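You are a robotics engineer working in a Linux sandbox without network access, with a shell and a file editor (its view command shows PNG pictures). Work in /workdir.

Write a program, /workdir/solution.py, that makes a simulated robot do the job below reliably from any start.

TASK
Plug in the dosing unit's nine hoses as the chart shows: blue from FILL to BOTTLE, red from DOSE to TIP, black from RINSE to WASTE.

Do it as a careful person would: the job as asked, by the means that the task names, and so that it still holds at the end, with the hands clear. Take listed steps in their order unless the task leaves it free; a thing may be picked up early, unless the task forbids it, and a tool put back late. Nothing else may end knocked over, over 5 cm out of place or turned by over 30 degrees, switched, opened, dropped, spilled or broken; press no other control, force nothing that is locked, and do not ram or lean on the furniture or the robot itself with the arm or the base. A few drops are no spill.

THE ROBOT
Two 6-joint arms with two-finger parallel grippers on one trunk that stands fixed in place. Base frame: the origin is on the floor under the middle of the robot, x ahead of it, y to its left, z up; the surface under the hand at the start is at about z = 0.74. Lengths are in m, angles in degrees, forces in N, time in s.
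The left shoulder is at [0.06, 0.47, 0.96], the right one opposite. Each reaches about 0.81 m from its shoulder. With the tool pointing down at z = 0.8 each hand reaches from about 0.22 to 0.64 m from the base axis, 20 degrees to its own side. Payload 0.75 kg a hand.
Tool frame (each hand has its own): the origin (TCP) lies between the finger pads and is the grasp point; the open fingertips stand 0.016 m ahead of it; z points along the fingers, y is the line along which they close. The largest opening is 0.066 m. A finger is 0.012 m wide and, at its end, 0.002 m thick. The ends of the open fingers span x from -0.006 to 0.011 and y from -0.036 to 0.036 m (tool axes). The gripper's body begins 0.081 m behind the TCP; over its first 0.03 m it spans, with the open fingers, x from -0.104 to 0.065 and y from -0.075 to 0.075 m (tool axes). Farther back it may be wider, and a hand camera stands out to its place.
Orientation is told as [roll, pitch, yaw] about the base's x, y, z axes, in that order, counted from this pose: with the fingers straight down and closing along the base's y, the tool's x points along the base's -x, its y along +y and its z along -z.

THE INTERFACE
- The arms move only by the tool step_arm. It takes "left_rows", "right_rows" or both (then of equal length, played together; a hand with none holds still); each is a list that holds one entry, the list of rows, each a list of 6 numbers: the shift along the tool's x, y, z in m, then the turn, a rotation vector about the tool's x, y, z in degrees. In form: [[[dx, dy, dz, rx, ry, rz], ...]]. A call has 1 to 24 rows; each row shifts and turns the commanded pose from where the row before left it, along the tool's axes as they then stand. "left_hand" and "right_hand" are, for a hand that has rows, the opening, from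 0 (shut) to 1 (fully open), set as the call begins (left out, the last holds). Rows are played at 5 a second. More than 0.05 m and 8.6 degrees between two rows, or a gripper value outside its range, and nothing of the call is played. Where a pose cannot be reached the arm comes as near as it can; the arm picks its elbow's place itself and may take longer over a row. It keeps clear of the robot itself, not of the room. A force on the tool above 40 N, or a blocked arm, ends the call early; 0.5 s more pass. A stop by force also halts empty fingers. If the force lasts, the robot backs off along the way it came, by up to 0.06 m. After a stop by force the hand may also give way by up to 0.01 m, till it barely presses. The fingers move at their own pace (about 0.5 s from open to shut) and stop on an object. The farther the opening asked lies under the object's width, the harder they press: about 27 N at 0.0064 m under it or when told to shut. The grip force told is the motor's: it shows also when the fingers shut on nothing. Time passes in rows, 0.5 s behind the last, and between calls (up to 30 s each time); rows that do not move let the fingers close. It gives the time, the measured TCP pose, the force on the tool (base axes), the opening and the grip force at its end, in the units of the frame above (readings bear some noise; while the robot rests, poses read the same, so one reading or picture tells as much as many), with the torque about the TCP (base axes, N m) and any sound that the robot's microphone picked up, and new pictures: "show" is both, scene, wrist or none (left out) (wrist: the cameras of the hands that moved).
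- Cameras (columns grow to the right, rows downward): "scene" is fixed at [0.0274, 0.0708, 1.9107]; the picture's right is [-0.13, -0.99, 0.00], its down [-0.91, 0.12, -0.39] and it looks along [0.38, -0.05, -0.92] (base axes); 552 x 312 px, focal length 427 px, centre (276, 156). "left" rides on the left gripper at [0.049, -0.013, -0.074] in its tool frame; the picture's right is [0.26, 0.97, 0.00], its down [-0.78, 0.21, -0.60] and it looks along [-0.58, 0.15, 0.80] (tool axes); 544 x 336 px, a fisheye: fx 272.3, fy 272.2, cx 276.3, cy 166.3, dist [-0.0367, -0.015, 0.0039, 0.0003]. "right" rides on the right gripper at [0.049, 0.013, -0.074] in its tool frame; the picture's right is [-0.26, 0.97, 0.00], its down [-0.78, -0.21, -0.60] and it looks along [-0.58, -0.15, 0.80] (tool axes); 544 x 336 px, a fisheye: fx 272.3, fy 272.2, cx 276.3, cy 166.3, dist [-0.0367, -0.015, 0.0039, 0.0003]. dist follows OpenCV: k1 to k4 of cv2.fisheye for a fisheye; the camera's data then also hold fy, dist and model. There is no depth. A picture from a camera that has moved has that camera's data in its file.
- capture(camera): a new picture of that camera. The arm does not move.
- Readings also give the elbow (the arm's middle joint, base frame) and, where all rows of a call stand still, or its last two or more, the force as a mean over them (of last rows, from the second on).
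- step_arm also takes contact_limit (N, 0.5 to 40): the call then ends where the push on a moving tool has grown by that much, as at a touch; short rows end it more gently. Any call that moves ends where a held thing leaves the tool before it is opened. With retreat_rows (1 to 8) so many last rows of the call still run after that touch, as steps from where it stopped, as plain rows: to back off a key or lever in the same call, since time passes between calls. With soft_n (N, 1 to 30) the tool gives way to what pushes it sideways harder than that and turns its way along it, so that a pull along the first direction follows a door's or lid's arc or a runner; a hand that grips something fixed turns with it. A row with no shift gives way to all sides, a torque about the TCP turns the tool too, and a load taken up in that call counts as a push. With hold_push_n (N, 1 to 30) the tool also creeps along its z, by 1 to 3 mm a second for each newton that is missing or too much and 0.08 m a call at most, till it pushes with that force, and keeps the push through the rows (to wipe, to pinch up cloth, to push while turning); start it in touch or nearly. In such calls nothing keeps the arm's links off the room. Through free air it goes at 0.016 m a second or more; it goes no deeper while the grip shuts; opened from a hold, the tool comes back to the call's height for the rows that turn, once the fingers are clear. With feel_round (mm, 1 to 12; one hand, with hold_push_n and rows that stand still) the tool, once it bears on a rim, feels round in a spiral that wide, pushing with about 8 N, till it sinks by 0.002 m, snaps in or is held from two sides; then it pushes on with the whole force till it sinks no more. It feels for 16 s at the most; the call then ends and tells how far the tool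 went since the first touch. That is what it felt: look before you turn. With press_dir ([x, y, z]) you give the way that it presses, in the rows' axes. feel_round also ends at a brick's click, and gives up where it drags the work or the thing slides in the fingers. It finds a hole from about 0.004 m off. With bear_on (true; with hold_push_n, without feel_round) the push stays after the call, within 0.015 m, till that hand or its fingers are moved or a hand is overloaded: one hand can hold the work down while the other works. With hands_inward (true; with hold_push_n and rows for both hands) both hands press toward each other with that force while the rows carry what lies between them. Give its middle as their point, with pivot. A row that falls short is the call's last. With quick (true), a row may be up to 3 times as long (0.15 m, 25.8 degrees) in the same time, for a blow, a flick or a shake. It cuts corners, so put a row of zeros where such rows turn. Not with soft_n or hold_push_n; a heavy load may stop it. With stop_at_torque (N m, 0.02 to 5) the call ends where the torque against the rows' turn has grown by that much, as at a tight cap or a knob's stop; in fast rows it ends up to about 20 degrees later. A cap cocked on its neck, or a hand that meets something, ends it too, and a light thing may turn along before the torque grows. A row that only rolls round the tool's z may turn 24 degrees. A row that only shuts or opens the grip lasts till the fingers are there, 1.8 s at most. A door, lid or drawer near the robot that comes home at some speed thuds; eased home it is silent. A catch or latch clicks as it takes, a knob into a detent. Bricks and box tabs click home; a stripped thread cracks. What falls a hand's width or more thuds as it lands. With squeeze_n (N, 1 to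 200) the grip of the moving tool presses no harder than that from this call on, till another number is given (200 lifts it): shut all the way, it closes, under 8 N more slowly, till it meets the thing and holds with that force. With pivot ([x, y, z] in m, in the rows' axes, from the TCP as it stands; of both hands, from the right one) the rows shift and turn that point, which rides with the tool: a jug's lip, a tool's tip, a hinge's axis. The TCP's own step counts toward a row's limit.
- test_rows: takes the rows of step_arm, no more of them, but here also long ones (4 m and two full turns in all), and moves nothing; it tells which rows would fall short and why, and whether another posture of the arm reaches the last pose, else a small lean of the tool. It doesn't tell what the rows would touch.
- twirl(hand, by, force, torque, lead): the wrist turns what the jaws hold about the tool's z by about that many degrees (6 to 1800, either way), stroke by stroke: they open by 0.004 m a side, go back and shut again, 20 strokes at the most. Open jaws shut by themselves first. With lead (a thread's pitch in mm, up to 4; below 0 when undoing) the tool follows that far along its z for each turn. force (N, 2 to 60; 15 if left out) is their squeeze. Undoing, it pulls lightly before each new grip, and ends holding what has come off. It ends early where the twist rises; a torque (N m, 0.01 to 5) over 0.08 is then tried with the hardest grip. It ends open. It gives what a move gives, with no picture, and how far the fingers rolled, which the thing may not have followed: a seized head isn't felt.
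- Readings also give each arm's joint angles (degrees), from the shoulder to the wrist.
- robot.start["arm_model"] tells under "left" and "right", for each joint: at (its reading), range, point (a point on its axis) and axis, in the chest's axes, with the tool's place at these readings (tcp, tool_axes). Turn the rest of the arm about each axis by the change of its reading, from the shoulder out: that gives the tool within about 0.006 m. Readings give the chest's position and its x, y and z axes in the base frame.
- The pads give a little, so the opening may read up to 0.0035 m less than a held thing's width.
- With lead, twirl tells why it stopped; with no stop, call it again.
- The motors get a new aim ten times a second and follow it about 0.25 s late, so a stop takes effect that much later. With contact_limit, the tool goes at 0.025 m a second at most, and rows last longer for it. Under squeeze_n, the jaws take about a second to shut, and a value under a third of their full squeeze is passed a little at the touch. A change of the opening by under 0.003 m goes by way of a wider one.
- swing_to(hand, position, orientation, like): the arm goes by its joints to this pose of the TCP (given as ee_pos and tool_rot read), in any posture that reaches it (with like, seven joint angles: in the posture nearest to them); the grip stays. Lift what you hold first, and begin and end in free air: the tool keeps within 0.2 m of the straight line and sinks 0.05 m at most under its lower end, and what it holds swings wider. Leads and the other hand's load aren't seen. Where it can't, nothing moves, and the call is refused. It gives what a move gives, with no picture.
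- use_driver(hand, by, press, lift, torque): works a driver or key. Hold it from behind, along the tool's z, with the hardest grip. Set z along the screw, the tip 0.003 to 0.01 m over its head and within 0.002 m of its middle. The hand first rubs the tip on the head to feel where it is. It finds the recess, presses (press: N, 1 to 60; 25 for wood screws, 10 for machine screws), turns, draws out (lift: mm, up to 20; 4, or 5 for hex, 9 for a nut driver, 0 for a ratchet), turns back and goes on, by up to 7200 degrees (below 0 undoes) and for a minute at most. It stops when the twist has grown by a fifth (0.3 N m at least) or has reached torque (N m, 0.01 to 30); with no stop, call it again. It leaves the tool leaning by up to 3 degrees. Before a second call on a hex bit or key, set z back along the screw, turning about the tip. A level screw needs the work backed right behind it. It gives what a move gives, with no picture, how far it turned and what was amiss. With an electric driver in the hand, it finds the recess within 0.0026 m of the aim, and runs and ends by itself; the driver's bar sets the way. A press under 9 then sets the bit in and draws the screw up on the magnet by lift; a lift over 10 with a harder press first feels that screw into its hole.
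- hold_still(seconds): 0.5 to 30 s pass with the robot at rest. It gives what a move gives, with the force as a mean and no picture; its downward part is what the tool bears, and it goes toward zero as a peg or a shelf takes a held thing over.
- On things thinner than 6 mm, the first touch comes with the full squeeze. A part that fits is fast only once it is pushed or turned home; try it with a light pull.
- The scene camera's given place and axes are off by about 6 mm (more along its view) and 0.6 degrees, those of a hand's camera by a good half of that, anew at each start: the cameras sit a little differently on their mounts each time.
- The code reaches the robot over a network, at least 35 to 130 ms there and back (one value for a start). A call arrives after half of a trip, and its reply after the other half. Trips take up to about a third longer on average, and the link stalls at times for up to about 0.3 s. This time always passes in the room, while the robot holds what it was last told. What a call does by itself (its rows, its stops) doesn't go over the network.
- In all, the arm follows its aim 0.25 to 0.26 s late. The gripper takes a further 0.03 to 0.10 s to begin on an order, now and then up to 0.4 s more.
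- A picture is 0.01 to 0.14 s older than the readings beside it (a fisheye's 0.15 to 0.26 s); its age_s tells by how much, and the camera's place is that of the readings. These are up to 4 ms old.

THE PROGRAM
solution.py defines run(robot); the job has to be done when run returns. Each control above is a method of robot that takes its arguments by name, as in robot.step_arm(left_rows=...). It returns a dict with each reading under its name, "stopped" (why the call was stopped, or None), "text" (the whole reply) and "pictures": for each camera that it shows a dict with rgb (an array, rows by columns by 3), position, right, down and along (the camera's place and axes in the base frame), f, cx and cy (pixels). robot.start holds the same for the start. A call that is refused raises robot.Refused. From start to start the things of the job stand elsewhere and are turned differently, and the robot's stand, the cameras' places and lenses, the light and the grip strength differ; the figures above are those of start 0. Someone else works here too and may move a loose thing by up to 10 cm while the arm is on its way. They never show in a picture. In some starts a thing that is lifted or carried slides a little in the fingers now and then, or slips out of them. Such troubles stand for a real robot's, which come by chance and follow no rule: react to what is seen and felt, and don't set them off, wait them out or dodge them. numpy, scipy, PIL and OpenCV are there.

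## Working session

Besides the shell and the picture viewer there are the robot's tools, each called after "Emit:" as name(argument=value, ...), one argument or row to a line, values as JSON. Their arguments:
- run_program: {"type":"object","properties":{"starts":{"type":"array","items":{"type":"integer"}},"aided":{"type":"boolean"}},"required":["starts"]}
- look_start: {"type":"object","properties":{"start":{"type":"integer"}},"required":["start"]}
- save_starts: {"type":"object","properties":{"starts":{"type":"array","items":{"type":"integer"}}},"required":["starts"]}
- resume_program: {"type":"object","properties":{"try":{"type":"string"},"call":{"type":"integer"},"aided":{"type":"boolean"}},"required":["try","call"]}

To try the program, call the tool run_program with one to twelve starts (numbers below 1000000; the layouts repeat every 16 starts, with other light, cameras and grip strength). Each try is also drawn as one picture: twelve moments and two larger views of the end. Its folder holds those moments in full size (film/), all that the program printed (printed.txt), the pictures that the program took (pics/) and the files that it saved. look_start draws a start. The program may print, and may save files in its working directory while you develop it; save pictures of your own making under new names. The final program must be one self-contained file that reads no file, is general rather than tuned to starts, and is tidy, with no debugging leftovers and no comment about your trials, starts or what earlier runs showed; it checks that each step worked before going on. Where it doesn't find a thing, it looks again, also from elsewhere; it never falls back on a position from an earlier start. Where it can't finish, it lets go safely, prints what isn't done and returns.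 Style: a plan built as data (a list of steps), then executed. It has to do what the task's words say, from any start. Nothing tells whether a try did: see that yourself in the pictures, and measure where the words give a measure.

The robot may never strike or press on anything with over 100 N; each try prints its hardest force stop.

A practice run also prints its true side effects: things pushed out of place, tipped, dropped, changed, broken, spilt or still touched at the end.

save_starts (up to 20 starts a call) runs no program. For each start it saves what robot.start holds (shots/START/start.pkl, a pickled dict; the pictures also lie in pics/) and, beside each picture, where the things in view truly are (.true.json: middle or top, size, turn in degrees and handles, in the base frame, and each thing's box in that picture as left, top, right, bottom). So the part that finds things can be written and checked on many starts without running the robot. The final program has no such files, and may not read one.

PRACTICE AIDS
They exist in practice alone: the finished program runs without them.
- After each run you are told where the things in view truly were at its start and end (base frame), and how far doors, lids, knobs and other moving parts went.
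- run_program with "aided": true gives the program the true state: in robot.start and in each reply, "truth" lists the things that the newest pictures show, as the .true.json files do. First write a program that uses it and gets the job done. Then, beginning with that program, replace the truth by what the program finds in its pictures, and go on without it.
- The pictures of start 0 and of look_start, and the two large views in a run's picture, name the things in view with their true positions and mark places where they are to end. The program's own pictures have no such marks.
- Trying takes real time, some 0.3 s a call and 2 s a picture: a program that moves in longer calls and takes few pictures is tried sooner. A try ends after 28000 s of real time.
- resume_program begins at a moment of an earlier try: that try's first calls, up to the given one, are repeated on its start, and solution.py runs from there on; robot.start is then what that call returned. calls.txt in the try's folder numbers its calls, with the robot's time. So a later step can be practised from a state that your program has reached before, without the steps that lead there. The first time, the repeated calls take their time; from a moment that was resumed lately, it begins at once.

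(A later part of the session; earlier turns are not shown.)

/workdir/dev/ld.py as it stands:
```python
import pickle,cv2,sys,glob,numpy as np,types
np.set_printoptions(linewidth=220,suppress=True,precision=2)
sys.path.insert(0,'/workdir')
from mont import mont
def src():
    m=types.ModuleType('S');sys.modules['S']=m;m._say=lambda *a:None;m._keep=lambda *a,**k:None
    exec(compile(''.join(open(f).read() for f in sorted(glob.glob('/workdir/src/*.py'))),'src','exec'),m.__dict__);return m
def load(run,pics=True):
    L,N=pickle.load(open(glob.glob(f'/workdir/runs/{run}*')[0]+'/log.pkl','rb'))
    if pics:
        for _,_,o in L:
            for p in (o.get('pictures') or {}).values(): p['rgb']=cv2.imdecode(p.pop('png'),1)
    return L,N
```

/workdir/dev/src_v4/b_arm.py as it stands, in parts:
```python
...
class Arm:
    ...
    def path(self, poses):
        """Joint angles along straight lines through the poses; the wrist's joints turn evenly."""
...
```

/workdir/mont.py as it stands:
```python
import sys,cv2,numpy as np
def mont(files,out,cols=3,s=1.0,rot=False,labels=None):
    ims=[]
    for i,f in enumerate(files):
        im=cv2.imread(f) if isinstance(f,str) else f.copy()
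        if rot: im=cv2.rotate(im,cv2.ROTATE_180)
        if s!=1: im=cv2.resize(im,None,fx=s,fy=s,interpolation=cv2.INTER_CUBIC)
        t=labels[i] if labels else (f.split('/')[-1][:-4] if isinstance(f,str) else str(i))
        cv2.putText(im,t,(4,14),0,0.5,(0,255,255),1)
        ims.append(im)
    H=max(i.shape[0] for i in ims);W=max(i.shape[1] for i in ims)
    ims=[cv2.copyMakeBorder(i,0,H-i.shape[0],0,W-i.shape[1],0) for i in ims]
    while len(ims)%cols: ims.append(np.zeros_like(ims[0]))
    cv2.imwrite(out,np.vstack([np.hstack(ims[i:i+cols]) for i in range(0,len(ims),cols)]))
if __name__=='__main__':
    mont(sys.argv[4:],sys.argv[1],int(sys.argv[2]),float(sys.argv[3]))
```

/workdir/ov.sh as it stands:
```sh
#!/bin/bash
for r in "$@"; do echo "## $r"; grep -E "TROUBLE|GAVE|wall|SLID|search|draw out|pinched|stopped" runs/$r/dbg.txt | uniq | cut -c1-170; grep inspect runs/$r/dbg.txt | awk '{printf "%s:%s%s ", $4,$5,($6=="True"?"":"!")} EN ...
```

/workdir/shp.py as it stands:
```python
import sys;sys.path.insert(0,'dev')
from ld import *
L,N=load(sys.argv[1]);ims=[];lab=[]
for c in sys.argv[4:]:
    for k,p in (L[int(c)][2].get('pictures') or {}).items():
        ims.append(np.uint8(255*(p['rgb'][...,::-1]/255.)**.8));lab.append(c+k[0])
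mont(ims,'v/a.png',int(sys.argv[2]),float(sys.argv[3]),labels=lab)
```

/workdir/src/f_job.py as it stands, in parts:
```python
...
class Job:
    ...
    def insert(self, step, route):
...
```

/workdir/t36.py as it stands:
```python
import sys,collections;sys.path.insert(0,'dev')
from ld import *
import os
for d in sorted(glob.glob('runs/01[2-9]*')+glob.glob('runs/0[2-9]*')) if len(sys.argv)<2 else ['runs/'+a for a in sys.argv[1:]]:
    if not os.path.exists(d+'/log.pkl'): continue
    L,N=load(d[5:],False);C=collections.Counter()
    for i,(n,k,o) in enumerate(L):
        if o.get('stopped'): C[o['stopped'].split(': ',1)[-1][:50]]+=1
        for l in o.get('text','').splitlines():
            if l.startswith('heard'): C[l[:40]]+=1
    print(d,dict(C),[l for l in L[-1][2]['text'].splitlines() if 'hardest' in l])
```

Emit:
run_program(
  starts=[24,25,27,28,29,31],
)

```text
start 24: the program ran to its end; ended at 1116 s after 680 calls; force stops 0; side effects: none; picture: runs/019_start24/film.png
truly, at the start (base frame, m): blue hose middle [0.486, 0.142, 0.743]; blue hose plug middle [0.371, 0.107, 0.746], turned -177.0 degrees; blue hose plug middle [0.601, 0.178, 0.746], turned -144.0 degrees; blue hose middle [0.467, -0.274, 0.743]; blue hose plug middle [0.351, -0.244, 0.746], turned 151.0 degrees; blue hose plug middle [0.583, -0.305, 0.746], turned -176.0 degrees; blue hose middle [0.496, 0.334, 0.743]; blue hose plug middle [0.376, 0.344, 0.746], turned 161.0 degrees; blue hose plug middle [0.616, 0.324, 0.746], turned -166.0 degrees; red hose middle [0.49, -0.406, 0.745]; red hose plug middle [0.381, -0.359, 0.747], turned 149.0 degrees; red hose plug middle [0.608, -0.424, 0.746], turned 108.0 degrees; red hose middle [0.423, 0.278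, 0.743]; red hose plug middle [0.303, 0.275, 0.746], turned 175.0 degrees; red hose plug middle [0.543, 0.281, 0.746], turned -168.0 degrees; red hose middle [0.496, -0.342, 0.743]
truly, at the end (base frame, m): blue hose middle [0.379, 0.069, 0.798]; blue hose plug middle [0.468, 0.075, 0.831], turned 91.0 degrees; blue hose plug middle [0.413, 0.041, 0.776], turned 89.0 degrees; blue hose middle [0.387, -0.201, 0.799]; blue hose plug middle [0.413, -0.225, 0.776], turned -162.0 degrees; blue hose plug middle [0.468, -0.157, 0.831], turned 89.0 degrees; blue hose middle [0.381, -0.029, 0.794]; blue hose plug middle [0.468, -0.041, 0.831], turned 97.0 degrees; blue hose plug middle [0.413, -0.041, 0.776], turned -78.0 degrees; red hose middle [0.383, -0.105, 0.802]; red hose plug middle [0.413, -0.109, 0.776], turned -158.0 degrees; red hose plug middle [0.468, -0.075, 0.832], turned 90.0 degrees; red hose middle [0.384, 0.072, 0.798]; red hose plug middle [0.468, 0.041, 0.831], turned 94.0 degrees; red hose plug middle [0.413, 0.075, 0.775], turned -30.0 degrees; red hose middle [0.38, -0.204, 0.798]
blue hose into HARDNESS BOTTLE: no blue plug lies where it can be taken
blue hose into HARDNESS BOTTLE: no blue plug lies where it can be taken
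All nine hoses are plugged in.

start 25: the program ran to its end; ended at 1115 s after 676 calls; force stops 1, the hardest at 40 N; side effects: none; picture: runs/019_start25/film.png
truly, at the start (base frame, m): blue hose middle [0.43, 0.101, 0.743]; blue hose plug middle [0.311, 0.081, 0.746], turned 175.0 degrees; blue hose plug middle [0.548, 0.121, 0.746], turned -151.0 degrees; blue hose middle [0.389, -0.411, 0.743]; blue hose plug middle [0.268, -0.417, 0.746], turned 168.0 degrees; blue hose plug middle [0.509, -0.405, 0.746], turned -158.0 degrees; blue hose middle [0.411, 0.28, 0.743]; blue hose plug middle [0.293, 0.307, 0.746], turned 152.0 degrees; blue hose plug middle [0.528, 0.253, 0.746], turned -174.0 degrees; red hose middle [0.406, -0.529, 0.743]; red hose plug middle [0.286, -0.531, 0.746], turned -179.0 degrees; red hose plug middle [0.526, -0.526, 0.746], turned -178.0 degrees; red hose middle [0.511, 0.102, 0.743]; red hose plug middle [0.393, 0.078, 0.746], turned -175.0 degrees; red hose plug middle [0.629, 0.125, 0.746], turned -158.0 degrees; red hose middle [0.405, -0.334, 0.743]
truly, at the end (base frame, m): blue hose middle [0.38, 0.021, 0.795]; blue hose plug middle [0.468, 0.025, 0.831], turned 91.0 degrees; blue hose plug middle [0.413, -0.009, 0.776], turned 88.0 degrees; blue hose middle [0.384, -0.24, 0.813]; blue hose plug middle [0.413, -0.275, 0.776], turned -86.0 degrees; blue hose plug middle [0.468, -0.207, 0.832], turned 88.0 degrees; blue hose middle [0.382, -0.078, 0.795]; blue hose plug middle [0.467, -0.091, 0.832], turned 91.0 degrees; blue hose plug middle [0.413, -0.091, 0.775], turned -85.0 degrees; red hose middle [0.386, -0.158, 0.798]; red hose plug middle [0.468, -0.125, 0.832], turned -92.0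 degrees; red hose plug middle [0.413, -0.159, 0.776], turned -76.0 degrees; red hose middle [0.387, 0.025, 0.797]; red hose plug middle [0.468, -0.009, 0.831], turned 90.0 degrees; red hose plug middle [0.413, 0.025, 0.776], turned 82.0 degrees; red hose middle [0.379, -0.251, 0.799]
blue hose into ALKALI FILL: the left arm stopped: stopped in row 6 (left hand): the force on the tool passed its limit at 40 N (the readings are from after the stop); the commanded pose is now the measured one
black hose into HARDNESS RINSE: the plug is no longer where it lay
black hose into HARDNESS RINSE: the plug is no longer where it lay
All nine hoses are plugged in.

start 27: the program ran to its end; ended at 1041 s after 633 calls; force stops 0; side effects: none; picture: runs/019_start27/film.png
truly, at the start (base frame, m): blue hose middle [0.465, 0.13, 0.743]; blue hose plug middle [0.353, 0.085, 0.746], turned -173.0 degrees; blue hose plug middle [0.576, 0.175, 0.746], turned -139.0 degrees; blue hose middle [0.383, -0.326, 0.745]; blue hose plug middle [0.264, -0.34, 0.746], turned -127.0 degrees; blue hose plug middle [0.496, -0.29, 0.747], turned -154.0 degrees; blue hose middle [0.502, 0.344, 0.743]; blue hose plug middle [0.382, 0.335, 0.746], turned 169.0 degrees; blue hose plug middle [0.622, 0.351, 0.746], turned -157.0 degrees; red hose middle [0.461, -0.486, 0.744]; red hose plug middle [0.341, -0.487, 0.747], turned -179.0 degrees; red hose plug middle [0.581, -0.485, 0.746], turned 72.0 degrees; red hose middle [0.351, 0.273, 0.743]; red hose plug middle [0.231, 0.287, 0.746], turned 167.0 degrees; red hose plug middle [0.47, 0.26, 0.746], turned -176.0 degrees; red hose middle [0.477, -0.308, 0.743]
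truly, at the end (base frame, m): blue hose middle [0.38, 0.071, 0.797]; blue hose plug middle [0.468, 0.075, 0.831], turned 91.0 degrees; blue hose plug middle [0.413, 0.041, 0.775], turned 86.0 degrees; blue hose middle [0.387, -0.204, 0.804]; blue hose plug middle [0.413, -0.225, 0.776], turned -92.0 degrees; blue hose plug middle [0.468, -0.157, 0.831], turned 27.0 degrees; blue hose middle [0.382, -0.028, 0.796]; blue hose plug middle [0.413, -0.041, 0.776], turned 97.0 degrees; blue hose plug middle [0.468, -0.041, 0.832], turned -90.0 degrees; red hose middle [0.381, -0.102, 0.8]; red hose plug middle [0.468, -0.075, 0.831], turned -94.0 degrees; red hose plug middle [0.413, -0.109, 0.776], turned -21.0 degrees; red hose middle [0.386, 0.075, 0.801]; red hose plug middle [0.413, 0.075, 0.776], turned -91.0 degrees; red hose plug middle [0.468, 0.041, 0.831], turned -87.0 degrees; red hose middle [0.38, -0.204, 0.801]
All nine hoses are plugged in.

start 28: the program ran to its end; ended at 1810 s after 839 calls; force stops 1, the hardest at 48 N; side effects: none; picture: runs/019_start28/film.png
truly, at the start (base frame, m): blue hose middle [0.51, 0.188, 0.744]; blue hose plug middle [0.399, 0.141, 0.747], turned -156.0 degrees; blue hose plug middle [0.623, 0.231, 0.746], turned -71.0 degrees; blue hose middle [0.47, -0.384, 0.743]; blue hose plug middle [0.351, -0.367, 0.746], turned 157.0 degrees; blue hose plug middle [0.589, -0.402, 0.746], turned -169.0 degrees; blue hose middle [0.494, 0.275, 0.743]; blue hose plug middle [0.374, 0.271, 0.746], turned 145.0 degrees; blue hose plug middle [0.614, 0.279, 0.746], turned -153.0 degrees; red hose middle [0.381, -0.509, 0.743]; red hose plug middle [0.261, -0.513, 0.746], turned 176.0 degrees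; red hose plug middle [0.501, -0.505, 0.746], turned -167.0 degrees; red hose middle [0.426, 0.264, 0.744]; red hose plug middle [0.306, 0.252, 0.746], turned -90.0 degrees; red hose plug middle [0.546, 0.275, 0.75], turned 87.0 degrees; red hose middle [0.415, -0.264, 0.743]
truly, at the end (base frame, m): blue hose middle [0.295, 0.033, 0.758]; blue hose plug middle [0.177, 0.029, 0.743], turned 157.0 degrees; blue hose plug middle [0.413, 0.041, 0.776], turned 90.0 degrees; blue hose middle [0.386, -0.202, 0.815]; blue hose plug middle [0.413, -0.225, 0.776], turned 88.0 degrees; blue hose plug middle [0.468, -0.157, 0.832], turned 88.0 degrees; blue hose middle [0.381, -0.03, 0.796]; blue hose plug middle [0.468, -0.041, 0.831], turned 99.0 degrees; blue hose plug middle [0.413, -0.041, 0.776], turned -89.0 degrees; red hose middle [0.381, -0.103, 0.8]; red hose plug middle [0.468, -0.075, 0.831], turned -110.0 degrees; red hose plug middle [0.413, -0.109, 0.776], turned 92.0 degrees; red hose middle [0.384, 0.073, 0.808]; red hose plug middle [0.413, 0.075, 0.776], turned -122.0 degrees; red hose plug middle [0.468, 0.041, 0.832], turned -90.0 degrees; red hose middle [0.383, -0.207, 0.795]
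blue hose into HARDNESS FILL: the right arm stopped: stopped in row 10 (right hand): the arm was blocked (hand on something outside); the commanded pose is now the measured one
blue hose into HARDNESS FILL: the fingers did not get round the plug
blue hose into HARDNESS FILL: the fingers did not get round the plug
black hose into ACID RINSE: the plug sits too askew in the fingers
blue hose into ACID FILL: no blue plug lies where it can be taken
blue hose into ACID FILL: no blue plug lies where it can be taken
blue hose into ACID FILL: no blue hose lies where it can be taken
blue hose into ACID FILL: no blue plug lies where it can be taken
blue hose into ACID FILL: no blue plug lies where it can be taken
blue hose into ACID FILL: no blue hose lies where it can be taken
blue hose into ACID FILL: no blue plug lies where it can be taken
blue hose into ACID FILL: no blue plug lies where it can be taken
blue hose into ACID FILL: no blue hose lies where it can be taken
Not done: blue hose into ACID FILL

start 29: the program ran to its end; ended at 1005 s after 632 calls; force stops 0; side effects: none; picture: runs/019_start29/film.png
truly, at the start (base frame, m): blue hose middle [0.353, 0.16, 0.743]; blue hose plug middle [0.234, 0.172, 0.746], turned 160.0 degrees; blue hose plug middle [0.473, 0.148, 0.746], turned -166.0 degrees; blue hose middle [0.482, -0.306, 0.743]; blue hose plug middle [0.367, -0.271, 0.746], turned 149.0 degrees; blue hose plug middle [0.597, -0.341, 0.746], turned -178.0 degrees; blue hose middle [0.41, 0.337, 0.743]; blue hose plug middle [0.294, 0.365, 0.746], turned 152.0 degrees; blue hose plug middle [0.527, 0.308, 0.746], turned -175.0 degrees; red hose middle [0.448, -0.535, 0.743]; red hose plug middle [0.34, -0.482, 0.746], turned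 147.0 degrees; red hose plug middle [0.556, -0.588, 0.746], turned 165.0 degrees; red hose middle [0.385, 0.292, 0.743]; red hose plug middle [0.267, 0.317, 0.746], turned 162.0 degrees; red hose plug middle [0.502, 0.268, 0.746], turned 179.0 degrees; red hose middle [0.41, -0.32, 0.743]
truly, at the end (base frame, m): blue hose middle [0.383, 0.075, 0.799]; blue hose plug middle [0.468, 0.075, 0.832], turned 92.0 degrees; blue hose plug middle [0.413, 0.041, 0.776], turned 85.0 degrees; blue hose middle [0.388, -0.204, 0.802]; blue hose plug middle [0.468, -0.157, 0.831], turned -93.0 degrees; blue hose plug middle [0.413, -0.225, 0.776], turned -53.0 degrees; blue hose middle [0.383, -0.028, 0.795]; blue hose plug middle [0.468, -0.041, 0.832], turned 90.0 degrees; blue hose plug middle [0.413, -0.041, 0.775], turned 87.0 degrees; red hose middle [0.38, -0.203, 0.799]; red hose plug middle [0.413, -0.191, 0.776], turned 172.0 degrees; red hose plug middle [0.468, -0.191, 0.831], turned 87.0 degrees; red hose middle [0.383, 0.071, 0.8]; red hose plug middle [0.468, 0.041, 0.831], turned 91.0 degrees; red hose plug middle [0.413, 0.075, 0.775], turned 87.0 degrees; red hose middle [0.383, -0.106, 0.799]
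All nine hoses are plugged in.

start 31: the program ran to its end; ended at 1041 s after 631 calls; force stops 0; side effects: none; picture: runs/019_start31/film.png
truly, at the start (base frame, m): blue hose middle [0.435, 0.127, 0.745]; blue hose plug middle [0.315, 0.126, 0.746], turned 85.0 degrees; blue hose plug middle [0.555, 0.115, 0.747], turned 170.0 degrees; blue hose middle [0.509, -0.316, 0.743]; blue hose plug middle [0.41, -0.249, 0.746], turned -142.0 degrees; blue hose plug middle [0.613, -0.377, 0.746], turned 151.0 degrees; blue hose middle [0.368, 0.305, 0.743]; blue hose plug middle [0.248, 0.305, 0.746], turned 165.0 degrees; blue hose plug middle [0.488, 0.304, 0.746], turned -161.0 degrees; red hose middle [0.526, -0.53, 0.743]; red hose plug middle [0.416, -0.58, 0.746], turned -142.0 degrees; red hose plug middle [0.634, -0.478, 0.746], turned -123.0 degrees; red hose middle [0.51, 0.138, 0.743]; red hose plug middle [0.396, 0.102, 0.746], turned -100.0 degrees; red hose plug middle [0.619, 0.187, 0.746], turned -144.0 degrees; red hose middle [0.417, -0.294, 0.744]
truly, at the end (base frame, m): blue hose middle [0.382, -0.029, 0.795]; blue hose plug middle [0.413, -0.041, 0.776], turned 100.0 degrees; blue hose plug middle [0.468, -0.041, 0.832], turned -88.0 degrees; blue hose middle [0.387, -0.203, 0.804]; blue hose plug middle [0.468, -0.157, 0.832], turned -90.0 degrees; blue hose plug middle [0.413, -0.225, 0.776], turned 25.0 degrees; blue hose middle [0.379, 0.07, 0.798]; blue hose plug middle [0.413, 0.041, 0.775], turned -116.0 degrees; blue hose plug middle [0.468, 0.075, 0.831], turned -87.0 degrees; red hose middle [0.38, -0.204, 0.802]; red hose plug middle [0.468, -0.191, 0.832], turned -90.0 degrees; red hose plug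 middle [0.413, -0.191, 0.776], turned 8.0 degrees; red hose middle [0.385, 0.072, 0.799]; red hose plug middle [0.468, 0.041, 0.832], turned 90.0 degrees; red hose plug middle [0.413, 0.075, 0.775], turned 78.0 degrees; red hose middle [0.383, -0.106, 0.8]
All nine hoses are plugged in.
```

```bash
cd /workdir; ./ov.sh 019_start24 019_start25 019_start28 | grep -v "^\[[0-9]* [0-9.]*\] search$" | cut -c1-190; python3 t36.py 019_start2{4,5,7,8,9} 019_start31
```

```text
## 019_start24
[250 441.8] TROUBLE no blue plug lies where it can be taken
[331 586.8] TROUBLE no blue plug lies where it can be taken
[331 586.8] draw out [ -48.43 -176.45  -16.73] -14.44 [ -16.44 -316.04   -8.73] 112.0
[340 599.1]   pinched 2.6
[680 1116.2] wall 1546.11 cpu 52.27
0:0.46 1:0.37 2:0.43 9:0.16 10:0.31 11:0.49 3:0.27 4:0.44 5:0.05 12:0.19 13:0.34 14:0.61 6:0.45 7:0.2 8:0.25 15:0.15 16:0.25 17:0.64 
## 019_start25
[41 109.7]   held [ 1.96 -0.03 10.49] off [-0.66 -0.03  0.98  0.25 -0.31  0.07] scores 0.44 0.5 SLID 13.0
[79 180.8]   held [0.78 0.1  6.65] off [-4.76  0.1   2.23 -1.66  3.09  0.18] scores 0.36 0.45 SLID 13.0
[99 203.1]     push stopped the left arm stopped: stopped in row 1 (left hand): the arm was blocked; the commanded pose is now the measured one
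[102 207.1] TROUBLE the left arm stopped: stopped in row 6 (left hand): the force on the tool passed its limit at 40 N (the readings are from after the stop); the command
[151 289.0]   held [ 1.41 -0.13 11.49] off [-1.05 -0.13  1.19 -1.21 -0.44 -0.36] scores 0.34 0.38 SLID 13.0
[203 368.4]   held [1.14 0.05 8.34] off [-2.    0.05  2.2   2.05 -1.32  0.04] scores 0.42 0.48 SLID 11.4
[298 517.5]   held [-1.58 -0.1  11.31] off [-2.03 -0.1   1.36  1.32 -0.87 -0.56] scores 0.42 0.46 SLID 13.0
[364 625.0]   held [1.37 0.01 8.52] off [-1.45  0.01  3.18  0.47  1.39 -0.12] scores 0.22 0.38 SLID 11.2
[408 686.3]   held [-0.08 -0.    9.7 ] off [-1.22 -0.    2.34  4.26  0.47 -0.12] scores 0.36 0.42 SLID 12.0
[429 717.0] TROUBLE the plug is no longer where it lay
[436 735.7] TROUBLE the plug is no longer where it lay
[676 1114.8] wall 1576.29 cpu 47.52
0:0.21 1:0.35 2:0.36 9:0.14 10:0.19 11:0.62 3:0.12 4:0.46 5:0.14 12:0.07 13:0.14 14:0.42 6:0.33 7:0.18 8:0.27 15:0.22 16:0.35 17:0.58 
## 019_start28
[51 118.1]   held [-0.68 -0.22 12.39] off [ 1.83 -0.22 -0.99 -1.03 -4.79  0.15] scores 0.35 0.47 SLID 12.9
[160 311.3]   held [-1.47  0.09 14.17] off [ 0.38 -0.14 -1.09 -2.35 -7.46 -0.23] scores 0.22 0.3 SLID 11.3
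[227 421.5]   held [-3.36 -0.07 12.14] off [ 2.23 -0.07 -1.14  3.64  4.53 -0.18] scores 0.22 0.32 SLID 12.6
[301 544.9]   held [-1.25  0.16 13.27] off [ 1.08 -0.05 -0.75 -5.84 -3.83 -0.09] scores 0.37 0.46 SLID 12.9
[368 650.0] TROUBLE the right arm stopped: stopped in row 10 (right hand): the arm was blocked (hand on something outside); the commanded pose is now the measured one
[381 682.9] TROUBLE the fingers did not get round the plug
[390 704.3] TROUBLE the fingers did not get round the plug
[501 869.7]   held [-6.15 -0.19 14.49] off [ 1.53 -0.19 -0.32  2.26 -2.39 -0.03] scores 0.4 0.44 SLID 12.9
[536 921.3]   held [-2.22 -0.2  14.22] off [ 2.2  -0.2  -1.48  0.79 -3.4  -0.07] scores 0.34 0.39 SLID 12.9
[621 1099.3]   held [ 5.69 -0.21 10.41] off [ -3.73  -0.21  -5.46  -4.64 -18.7   -0.56] scores 0.1 0.23 SLID 11.4
[621 1099.3] TROUBLE the plug sits too askew in the fingers
[638 1130.0]   held [-1.88 -0.21 15.95] off [ 3.   -0.21 -2.83 -1.6  -0.52  0.16] scores 0.27 0.36 SLID 11.3
[669 1171.5]   held [-4.16 -0.02 13.21] off [ 1.83 -0.02 -0.09  0.01 -3.07  0.15] scores 0.4 0.45 SLID 11.4
[711 1287.4] TROUBLE no blue plug lies where it can be taken
[734 1381.6] TROUBLE no blue plug lies where it can be taken
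[734 1381.6] TROUBLE no blue hose lies where it can be taken
[761 1492.5] TROUBLE no blue plug lies where it can be taken
[784 1587.2] TROUBLE no blue plug lies where it can be taken
[784 1587.2] TROUBLE no blue hose lies where it can be taken
[811 1697.8] TROUBLE no blue plug lies where it can be taken
[834 1791.7] TROUBLE no blue plug lies where it can be taken
[834 1791.7] TROUBLE no blue hose lies where it can be taken
[839 1809.9] wall 2294.98 cpu 98.13
0:0.31 1:0.19 2:0.4 9:0.95! 10:0.38 11:0.58 3:0.27 4:0.5 5:0.25 12:0.19 13:0.17 14:0.48 6:0.42 7:0.12 8:0.17 15:0.2 16:0.27 17:0.61 0:0.32 1:0.22 2:0.41 9:0.96! 10:0.33 11:0.5 3:0.3 4:0.49 5
runs/019_start24 {'heard: snap': 18} []
runs/019_start25 {'heard: snap': 18, 'the arm was blocked; the commanded pose is now the': 1, 'the force on the tool passed its limit at 40 N (th': 1} ['stops so far: 2, the hardest at 40 N']
runs/019_start27 {'heard: snap': 18} []
runs/019_start28 {'heard: snap': 17, 'the arm was blocked (hand on something outside); t': 1, 'the force on the tool passed its limit at 48 N (th': 1} ['stops so far: 2, the hardest at 48 N']
runs/019_start29 {'heard: snap': 18} []
runs/019_start31 {'heard: snap': 18} []
```

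```bash
cd /workdir && awk -F'[][ ]' '$2>=66 && $2<=112' runs/019_start25/dbg.txt | cut -c1-200
```

```text
[67 154.6] hover [-91.24 220.48 -28.  ] 81.23 pitch 0.44 cost 0.97 gap 22.0
[71 171.8]   relocate [-0.73  0.03  1.33] [3.17 7.55 2.76] 0.46
[74 174.5]     touch 0.0 [ 1.2 -0.6  3.7]
[75 175.3]     touch -1.0 [ 0.6 -1.3  2.4]
[76 176.1]     touch -1.2 [-0.3  0.2  7.6]
[77 177.1]   down -0.67 [-1.54  3.27  0.  ] [ 6.  -7.3  1.5]
[79 180.8]   held [0.78 0.1  6.65] off [-4.76  0.1   2.23 -1.66  3.09  0.18] scores 0.36 0.45 SLID 13.0
[80 186.0]   align 194 [-0.06 -0.18 -0.02]
[80 186.0]   held [0.97 0.08 6.53] off [-0.22 -0.03  0.03 -1.52 -0.22  0.26] scores 0.51 0.51  13.0
[81 188.5]   align 186 [-0.06 -0.03  0.08]
[81 188.5]   held [0.91 0.09 6.55] off [-0.16 -0.01  0.04 -1.28 -0.25  0.34] scores 0.49 0.49  13.0
[81 188.5]     steer [-13.17  -0.36  -0.1 ]
[82 189.4]     steer [-8.83  0.36  0.27]
[83 190.2]     steer [-7.4  -0.41 -0.33]
[84 191.0]     steer [-3.92  0.08  0.95]
[85 191.8]     steer [-3.41 -0.14  1.14]
[86 192.6]     push 0.0 [-2.7  -0.3  -0.62] [-0.1   0.09 -0.05] [-9.7 12.3  0.8] 13.0 0
[87 193.3]     push 1.5 [-0.27  0.22  0.5 ] [-0.06 -0.1   0.25] [-3.4  3.4  1. ] 13.0 0
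[88 194.1]     push 1.5 [0.65 0.06 0.34] [-0.07 -0.02  0.19] [-10.7  15.    1.2] 13.0 0
[89 194.9]     push 3.0 [ 2.07 -0.    0.59] [-0.01  0.02  0.05] [-5.1  3.7  1.7] 13.0 0
[90 195.7]     push 3.0 [ 2.36 -0.04  0.46] [ 0.02  0.02 -0.16] [-9.5  7.7  2.5] 13.0 0
[91 196.4]     push 4.5 [ 4.62 -0.46  0.42] [-0.47  0.04 -0.12] [-18.2  17.9   2.9] 13.0 0
[92 197.2]     push 4.5 [ 4.72 -0.46  0.42] [-0.47  0.04 -0.12] [-18.5  18.2   2.4] 13.0 0
[93 198.0]     push 6.0 [ 5.58 -1.34 -1.83] [ 0.09 -0.13  0.21] [  2.1 -11.6   3.6] 13.0 0
[94 198.9]     push 7.5 [ 5.51 -1.26 -1.72] [-0.02  0.08  0.41] [-18.3  13.2  -1.4] 13.0 0
[95 199.6]     push 9.0 [ 5.55 -1.43 -1.84] [-0.19  0.11  0.48] [-9.4 -2.2  1.8] 13.0 0
[96 200.4]     push 10.5 [ 5.76 -1.39 -1.93] [-0.22  0.07  0.4 ] [-11.9  -1.9   1.7] 13.0 0
[97 201.2]     push 12.0 [ 5.86 -1.52 -1.94] [-0.19  0.11  0.48] [-25.9  16.    1.1] 13.0 0
[98 202.0]     push 13.5 [ 8.81 -1.2  -1.48] [ 0.2  -0.33  0.72] [-11.   -6.2   1. ] 13.0 1
[99 203.1]     push stopped the left arm stopped: stopped in row 1 (left hand): the arm was blocked; the commanded pose is now the measured one
[102 207.1] TROUBLE the left arm stopped: stopped in row 6 (left hand): the force on the tool passed its limit at 40 N (the readings are from after the stop); the commanded pose is now the measured on
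[107 216.2] ===== red hose into ALKALI TIP right
[107 216.2] hover [ 100.95 -400.29  -28.  ] 1.83 pitch 0.0 cost 0.07 gap 32.0
[109 223.5]   relocate [ 0.57 -0.25  0.  ] [-1.04 -0.52 -0.24] 0.51
[111 225.5]     touch 0.0 [-5.4  1.9  3.1]
[112 226.3]     touch -0.86 [-8.4  0.1  3.7]
```

```bash
cd /workdir && awk -F'[][ ]' '$2>=360 && $2<=402' runs/019_start28/dbg.txt | cut -c1-200; grep -E "=====|landing" runs/019_start28/dbg.txt | head -40 | cut -c1-100
```

```text
[360 639.3]     touch 0.0 [-5.4 -1.8  2. ]
[361 640.1]     touch -1.69 [-4.8 -1.6  3.6]
[362 640.9]     touch -2.3 [-5.3 -1.8  3.3]
[363 641.7]     touch -4.01 [-4.8 -1.4  2.5]
[364 642.5]     touch -4.41 [-6.3 -1.8  7.6]
[365 643.5]   down -1.79 [-1.57 -0.58  0.  ] [-3.6 -1.3  1.8]
[367 647.3]   held [-1.32  0.1  13.59] off [-0.75  0.1   0.51 -0.48 -1.89 -0.37] scores 0.36 0.37  11.3
[368 650.0] TROUBLE the right arm stopped: stopped in row 10 (right hand): the arm was blocked (hand on something outside); the commanded pose is now the measured one
[370 653.4] landing 0.8 64.0 [-106.72 -342.15  -28.  ]
[377 671.6] hover [ -98.19 -307.9   -28.  ] -73.91 pitch 0.25 cost 1.74 gap 22.0
[379 679.7]   relocate [-0.48  0.92  0.  ] [-11.85   0.16   0.26] 0.4
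[380 681.9]     touch 0.0 [-6.3 -4.9 28.3]
[381 682.9]   down 10.23 [2.46 7.77 8.73] [-3.4 -1.6 20.9]
[381 682.9] TROUBLE the fingers did not get round the plug
[386 693.2] hover [ -92.82 -304.05  -28.  ] -68.73 pitch 0.4 cost 2.67 gap 22.0
[388 701.1]   relocate [0.33 0.3  0.  ] [-7.89  0.71 -0.43] 0.49
[389 703.3]     touch 0.0 [-8.  -4.8 28.7]
[390 704.3]   down 10.46 [1.3  9.46 8.96] [-0.2 -0.8 16.5]
[390 704.3] TROUBLE the fingers did not get round the plug
[394 709.9] ===== red hose into HARDNESS DOSE right
[395 714.4] hover [ -84.92 -284.63  -28.  ] -68.68 pitch 0.22 cost 4.01 gap 22.0
[397 722.3]   relocate [-0.41  0.02 -0.  ] [ 2.62  0.15 -0.38] 0.39
[398 724.4]     touch 0.0 [ 1.6  0.9 12.4]
[399 725.4]   down 3.46 [1.58 1.39 1.96] [-3.4 -1.4 -0.6]
[401 729.2]   held [ 1.48  0.21 14.36] off [ 0.6   0.21 -0.76 -3.22  0.84 -0.23] scores 0.44 0.46  11.4
[402 733.8]   align 20 [-0.28 -0.13 -0.36]
[402 733.8]   held [ 1.41  0.22 14.57] off [ 0.14  0.01 -0.18 -2.54 -0.54 -0.31] scores 0.45 0.45  11.4
[26 86.3] ===== blue hose into ALKALI BOTTLE left
[51 118.1] landing 0.72 72.0 [-77.32 231.97 -28.  ]
[74 152.3] ===== blue hose into ALKALI FILL left
[109 218.7] ===== red hose into ALKALI TIP right
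[120 236.5] landing 0.21 76.0 [ -62.62 -233.    -28.  ]
[144 271.9] ===== black hose into ALKALI WASTE right
[155 294.7] landing 1.95 64.0 [-106.72 -192.15  -28.  ]
[180 329.9] ===== red hose into ALKALI DOSE right
[216 397.5] ===== black hose into ALKALI RINSE right
[250 448.6] ===== blue hose into HARDNESS BOTTLE right
[261 470.6] landing 0.67 92.0 [  -6.33 -341.05  -28.  ]
[285 505.4] ===== red hose into HARDNESS TIP right
[297 529.8] landing 1.13 76.0 [ -62.62 -315.    -28.  ]
[321 565.4] ===== black hose into HARDNESS WASTE right
[331 587.0] landing 0.37 56.0 [-135.33 -263.36  -28.  ]
[353 619.4] ===== blue hose into HARDNESS FILL right
[370 653.4] landing 0.8 64.0 [-106.72 -342.15  -28.  ]
[394 709.9] ===== red hose into HARDNESS DOSE right
[421 753.2] ===== black hose into HARDNESS RINSE right
[454 798.5] ===== blue hose into HARDNESS FILL right
[488 846.6] ===== red hose into ACID TIP left
[501 869.7] landing 0.04 92.0 [ -6.33 341.05 -28.  ]
[523 902.5] ===== blue hose into ACID BOTTLE left
[536 921.3] landing 0.25 76.0 [-62.62 315.   -28.  ]
[560 956.9] ===== black hose into ACID WASTE left
[573 985.1] landing 1.87 88.0 [-19.8  276.78 -28.  ]
[595 1018.5] ===== black hose into ACID RINSE left
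[658 1154.8] ===== red hose into ACID DOSE left
[689 1194.8] ===== blue hose into ACID FILL left
[711 1287.4] ===== blue hose into ACID FILL left
[734 1381.6] landing 1.05 64.0 [-106.72  308.15  -28.  ]
[739 1400.4] ===== blue hose into ACID FILL left
[761 1492.5] ===== blue hose into ACID FILL left
[784 1587.2] landing 1.06 64.0 [-106.72  308.15  -28.  ]
[789 1605.7] ===== blue hose into ACID FILL left
[811 1697.8] ===== blue hose into ACID FILL left
[834 1791.7] landing 1.06 64.0 [-106.72  308.15  -28.  ]
```

```bash
cd /workdir && cat > t44.py <<'E'
import sys;sys.path.insert(0,'dev')
from ld import *
L,N=load(sys.argv[1],False); s=sys.argv[2]
for c in range(int(sys.argv[3]),int(sys.argv[4])+1):
    n,k,o=L[c]
    if s+'_ee_pos' in o: print(c,n[:5],len(k.get(s+'_rows',[[]])[0]),o['time'],'gap',o[s+'_finger_gap'],o[s+'_ee_pos'],o[s+'_tool_rot'],np.delete(o[s+'_joint angles'],2),o[s+'_ft_force'],(o['stopped'] or '')[:60],list((o.get('pictures') or {}).keys()))
E
python3 t44.py 019_start25 left 90 106; python3 t44.py 019_start28 right 365 392; python3 shp.py 019_start28 3 1.1 358 367 377 378 379 388
```

```text
90 step_ 1 195.7 gap 0.013 [0.4638, -0.0821, 0.8374] [-26.9, -17.6, 12.6] [55.1 58.1 43.6 -6.1 47.  66.3] [-9.5, 7.7, 2.5]  []
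91 step_ 1 196.4 gap 0.013 [0.4659, -0.0827, 0.8374] [-26.4, -17.6, 12.5] [55.  59.  41.8 -6.1 48.4 66.1] [-18.2, 17.9, 2.9]  []
92 step_ 1 197.2 gap 0.013 [0.466, -0.0827, 0.8374] [-26.4, -17.6, 12.5] [55.  59.1 41.5 -6.1 48.6 66.1] [-18.5, 18.2, 2.4]  []
93 step_ 1 198.0 gap 0.013 [0.467, -0.0833, 0.835] [-26.9, -17.9, 12.3] [54.9 59.1 42.2 -5.9 47.3 65.6] [2.1, -11.6, 3.6]  []
94 step_ 1 198.9 gap 0.013 [0.4669, -0.0832, 0.8352] [-26.7, -17.8, 12.0] [54.9 59.2 41.9 -5.7 47.7 65.2] [-18.3, 13.2, -1.4]  []
95 step_ 1 199.6 gap 0.013 [0.4669, -0.0834, 0.8351] [-26.5, -17.8, 11.9] [54.9 59.4 41.4 -5.8 48.1 65.2] [-9.4, -2.2, 1.8]  []
96 step_ 1 200.4 gap 0.013 [0.4671, -0.0834, 0.835] [-26.5, -17.8, 12.0] [54.9 59.4 41.4 -5.8 48.1 65.3] [-11.9, -1.9, 1.7]  []
97 step_ 1 201.2 gap 0.013 [0.4672, -0.0835, 0.835] [-26.5, -17.8, 11.9] [54.9 59.5 41.3 -5.8 48.1 65.2] [-25.9, 16.0, 1.1]  []
98 step_ 1 202.0 gap 0.013 [0.4702, -0.083, 0.8352] [-26.9, -18.3, 11.9] [54.7 59.5 41.4 -6.  47.4 65. ] [-11.0, -6.2, 1.0]  []
99 step_ 1 203.1 gap 0.013 [0.4699, -0.0829, 0.8356] [-26.6, -18.1, 11.7] [54.7 59.7 40.8 -5.7 48.1 64.6] [3.3, -5.6, 4.7] stopped in row 1 (left hand): the arm was blocked; the comma []
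100 step_ 2 204.1 gap 0.013 [0.4696, -0.083, 0.8356] [-26.5, -18.0, 11.6] [54.7 59.7 40.8 -5.6 48.3 64.6] [1.4, -0.1, -7.2]  []
101 step_ 3 205.5 gap 0.025 [0.4705, -0.0844, 0.8391] [-26.9, -18.3, 11.5] [54.7 59.6 40.3 -5.6 48.3 64.3] [0.3, -0.2, -3.9]  []
102 step_ 9 207.1 gap 0.025 [0.4642, -0.0834, 0.8389] [-25.7, -17.5, 10.9] [55.  59.3 40.5 -5.2 49.8 64.1] [-4.6, 6.1, -0.8] stopped in row 6 (left hand): the force on the tool passed i []
103 step_ 2 208.1 gap 0.0252 [0.468, -0.0847, 0.8453] [-26.5, -17.9, 11.1] [54.8 59.3 39.6 -5.2 49.8 63.9] [-1.1, 1.9, -5.2]  []
104 step_ 3 209.3 gap 0.0263 [0.4677, -0.0848, 0.8469] [-26.4, -17.7, 11.0] [54.8 59.3 39.3 -4.9 50.3 63.6] [-2.7, 5.2, -4.2]  []
105 step_ 2 210.3 gap 0.026 [0.4702, -0.0904, 0.8834] [-28.5, -18.7, 10.9] [54.8 57.5 36.6 -4.3 52.5 62.5] [2.6, -3.8, -3.8]  []
106 swing 0 211.1 gap 0.026 [0.4684, -0.0897, 0.8763] [-27.9, -18.3, 10.7] [54.9 57.9 36.9 -4.3 52.5 62.5] [0.1, -0.2, 3.1]  []
365 step_ 2 643.5 gap 0.0218 [0.4806, -0.3068, 0.7601] [10.4, -17.5, 9.7] [ 17.7  31.  111.8  23.6  20.1 -14.6] [-3.6, -1.3, 1.8]  []
366 step_ 3 644.9 gap 0.0114 [0.4803, -0.3068, 0.7601] [10.3, -17.5, 10.2] [ 17.7  31.  111.8  23.7  20.2 -15.2] [0.5, 1.0, 0.9]  []
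367 step_ 9 647.3 gap 0.0113 [0.4801, -0.3077, 0.787] [10.1, -17.4, 10.2] [ 17.7  27.  111.7  19.5  24.  -10.9] [2.0, 0.9, -5.6]  ['right']
368 step_ 14 650.0 gap 0.0113 [0.4566, -0.2726, 0.8029] [6.6, -11.6, 4.3] [ 25.5  25.3 108.8   3.7  32.8  17.6] [3.1, 1.7, 1.2] stopped in row 10 (right hand): the arm was blocked (hand on []
369 step_ 2 651.0 gap 0.0113 [0.4572, -0.2722, 0.8047] [7.0, -11.9, 4.2] [ 25.5  24.9 109.    4.2  32.6  17.2] [6.5, 4.4, -4.4]  []
370 step_ 9 653.4 gap 0.0113 [0.4318, -0.2729, 0.8111] [7.5, -12.5, 4.5] [ 26.9  20.7 115.    4.5  30.   17.9] [7.3, 4.1, -3.8]  []
371 step_ 15 657.1 gap 0.0113 [0.3585, -0.3436, 0.8163] [0.6, -6.6, -49.8] [ 26.8  11.8 127.3  -9.8  39.3  84.1] [6.2, 2.5, -5.1]  []
372 step_ 15 660.7 gap 0.0113 [0.3165, -0.4147, 0.7677] [0.4, -19.8, -102.8] [ 24.2  19.9 132.7 -24.2  41.9 147.1] [-1.6, 1.3, 3.9]  []
373 step_ 2 661.7 gap 0.0113 [0.3173, -0.4149, 0.7675] [0.8, -19.8, -103.1] [ 24.3  19.9 132.7 -24.6  41.7 147.7] [-0.8, 0.1, 0.7]  []
374 step_ 3 663.0 gap 0.0263 [0.3174, -0.4149, 0.7675] [0.8, -19.8, -103.0] [ 24.3  19.9 132.7 -24.6  41.7 147.6] [-0.4, 0.2, -0.1]  []
375 step_ 9 665.5 gap 0.0263 [0.3173, -0.4151, 0.8249] [1.0, -19.3, -103.1] [ 24.1   9.  132.1 -20.4  51.7 141.4] [0.1, 0.4, -6.6]  []
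376 swing 0 666.3 gap 0.0263 [0.3169, -0.4153, 0.8244] [0.9, -19.3, -103.0] [ 24.1   9.1 132.1 -20.4  51.7 141.3] [0.6, 0.2, 1.8]  []
377 step_ 23 671.6 gap 0.066 [0.2749, -0.3936, 0.8982] [0.2, 14.4, -5.3] [ 15.   -5.8 131.    5.6  68.4  17.7] [5.4, 1.0, -3.1]  ['right']
378 step_ 20 676.8 gap 0.066 [0.3115, -0.349, 0.8222] [-0.3, -19.4, -80.1] [ 37.7  10.9 130.  -22.1  50.8 133.6] [0.2, 2.0, 2.9]  ['right']
379 step_ 10 679.7 gap 0.0219 [0.3237, -0.3825, 0.7752] [0.4, -19.4, -82.3] [ 31.2  18.3 132.7 -28.5  40.1 137. ] [1.6, 0.6, 3.9]  ['right']
380 step_ 7 681.9 gap 0.0215 [0.3306, -0.3818, 0.7694] [1.9, -19.9, -83.7] [ 31.1  19.9 131.9 -30.7  39.1 140.3] [-6.3, -4.9, 28.3]  []
381 step_ 2 682.9 gap 0.0213 [0.3323, -0.381, 0.7694] [2.4, -19.6, -83.9] [ 31.   19.9 131.9 -30.9  38.6 140.5] [-3.4, -1.6, 20.9]  []
382 step_ 2 683.9 gap 0.0223 [0.3358, -0.3799, 0.7694] [3.4, -19.0, -84.4] [ 30.7  19.8 131.9 -31.4  37.7 141.1] [1.8, -1.7, 15.4]  []
383 step_ 2 684.9 gap 0.0233 [0.3386, -0.3781, 0.768] [4.0, -18.3, -84.4] [ 30.5  20.  131.8 -31.6  36.6 141.2] [1.9, -0.4, 10.1]  []
384 step_ 3 686.1 gap 0.0265 [0.3369, -0.3769, 0.7664] [3.5, -18.1, -84.0] [ 30.7  20.2 131.8 -31.   36.5 140.6] [-0.6, -0.9, 3.3]  []
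385 step_ 9 688.5 gap 0.0263 [0.3345, -0.3746, 0.8183] [3.2, -17.3, -83.2] [ 30.8  10.4 131.3 -24.4  45.2 131.9] [-0.6, -0.4, -5.8]  []
386 step_ 20 693.2 gap 0.066 [0.2965, -0.3531, 0.9008] [0.8, 13.3, -5.5] [ 21.3  -1.2 124.8   7.2  68.2  23.4] [1.8, 0.7, -3.5]  ['right']
387 step_ 19 698.2 gap 0.066 [0.3135, -0.3475, 0.8179] [-1.3, -19.7, -74.5] [ 38.1  11.8 130.  -23.2  49.7 129.7] [1.0, 1.0, 4.2]  ['right']
388 step_ 9 701.1 gap 0.0217 [0.3299, -0.3799, 0.775] [0.5, -18.3, -74.5] [ 30.8  17.8 133.4 -30.1  37.2 130.7] [0.7, 0.9, 2.1]  ['right']
389 step_ 7 703.3 gap 0.0209 [0.3357, -0.3772, 0.7695] [1.8, -18.8, -75.2] [ 31.2  19.3 132.7 -32.5  36.2 133.9] [-8.0, -4.8, 28.7]  []
390 step_ 2 704.3 gap 0.0221 [0.3392, -0.3755, 0.7695] [2.9, -18.3, -75.7] [ 31.   19.2 132.7 -33.1  35.2 134.6] [-0.2, -0.8, 16.5]  []
391 step_ 2 705.3 gap 0.0227 [0.3419, -0.3742, 0.7685] [3.4, -17.7, -76.0] [ 30.7  19.5 132.4 -32.9  34.4 134.5] [0.7, -3.0, 9.9]  []
392 step_ 2 706.3 gap 0.0238 [0.3426, -0.3731, 0.7673] [3.6, -17.5, -76.0] [ 30.7  19.7 132.4 -33.1  34.  134.7] [-0.1, -1.7, 10.2]  []
```

View /workdir/v/a.png

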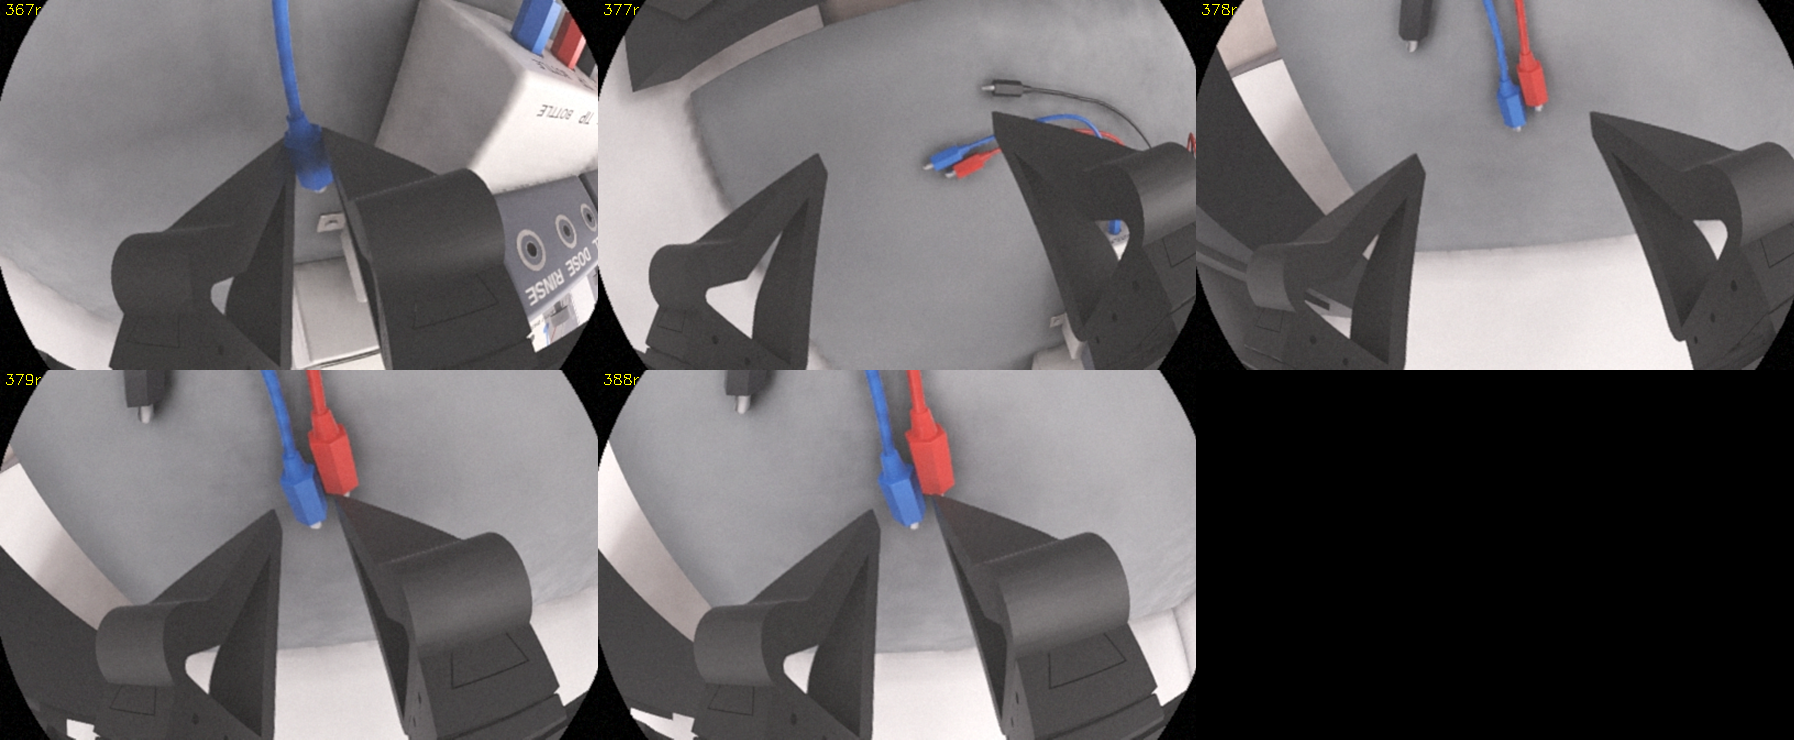

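```bash
cd /workdir && awk -F'[][ ]' '$2>=595 && $2<=640' runs/019_start28/dbg.txt | grep -v -E "touch|steer|push" | cut -c1-170; python3 - <<'E'
import sys;sys.path.insert(0,'dev')
from ld import *
L,N=load('019_start28',False)
print([c for k,c,d in N if k=='look' and 555<c<712])
E
```

```text
[595 1018.5]   seated ['heard: snap', 'heard: snap']
[595 1018.5] ===== black hose into ACID RINSE left
[595 1018.5] search
[597 1025.8] search
[600 1040.8] search
[603 1055.3] search
[606 1068.6] search
[607 1071.9] search
[609 1080.4] hover [-67.09 260.54 -28.  ] 60.47 pitch 0.0 cost 1.86 gap 22.0
[611 1088.2]   relocate [-6.15 -3.74  3.88] [ 3.93 18.63 -5.9 ] 0.2
[619 1095.5]   down 1.18 [0.43 0.04 0.  ] [-0.3 -0.8  1.8]
[621 1099.3]   held [ 5.69 -0.21 10.41] off [ -3.73  -0.21  -5.46  -4.64 -18.7   -0.56] scores 0.1 0.23 SLID 11.4
[621 1099.3] TROUBLE the plug sits too askew in the fingers
[628 1112.6] hover [-74.23 264.08 -28.  ] 74.81 pitch 0.0 cost 1.35 gap 22.0
[630 1120.9]   relocate [-0.32  0.15  0.  ] [6.12 0.01 0.27] 0.4
[636 1126.2]   down 1.57 [ 0.11 -1.6   0.07] [-1.3  0.8  1.5]
[638 1130.0]   held [-1.88 -0.21 15.95] off [ 3.   -0.21 -2.83 -1.6  -0.52  0.16] scores 0.27 0.36 SLID 11.3
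[639 1134.8]   align 20 [-0.52  0.47 -0.48]
[639 1134.8]   held [-1.66 -0.13 15.79] off [-0.26  0.08  0.08 -0.8  -0.35  0.28] scores 0.29 0.29  11.3
[640 1137.3]   align 41 [ 1.13  0.85 -2.04]
[640 1137.3]   held [-1.76 -0.16 15.92] off [-0.12  0.04 -0.01 -0.71 -0.26  0.22] scores 0.26 0.29  11.3
[561, 563, 597, 600, 603, 606, 607, 609, 610, 628, 629, 659, 690, 693, 696, 699, 700, 702, 703, 704, 705, 706, 707, 708, 709, 710, 711]
```

```bash
cd /workdir && python3 shp.py 019_start28 3 1.1 561 563 597 600 603 606 607 609 610 611 690 693
```

```text
(no output)
```

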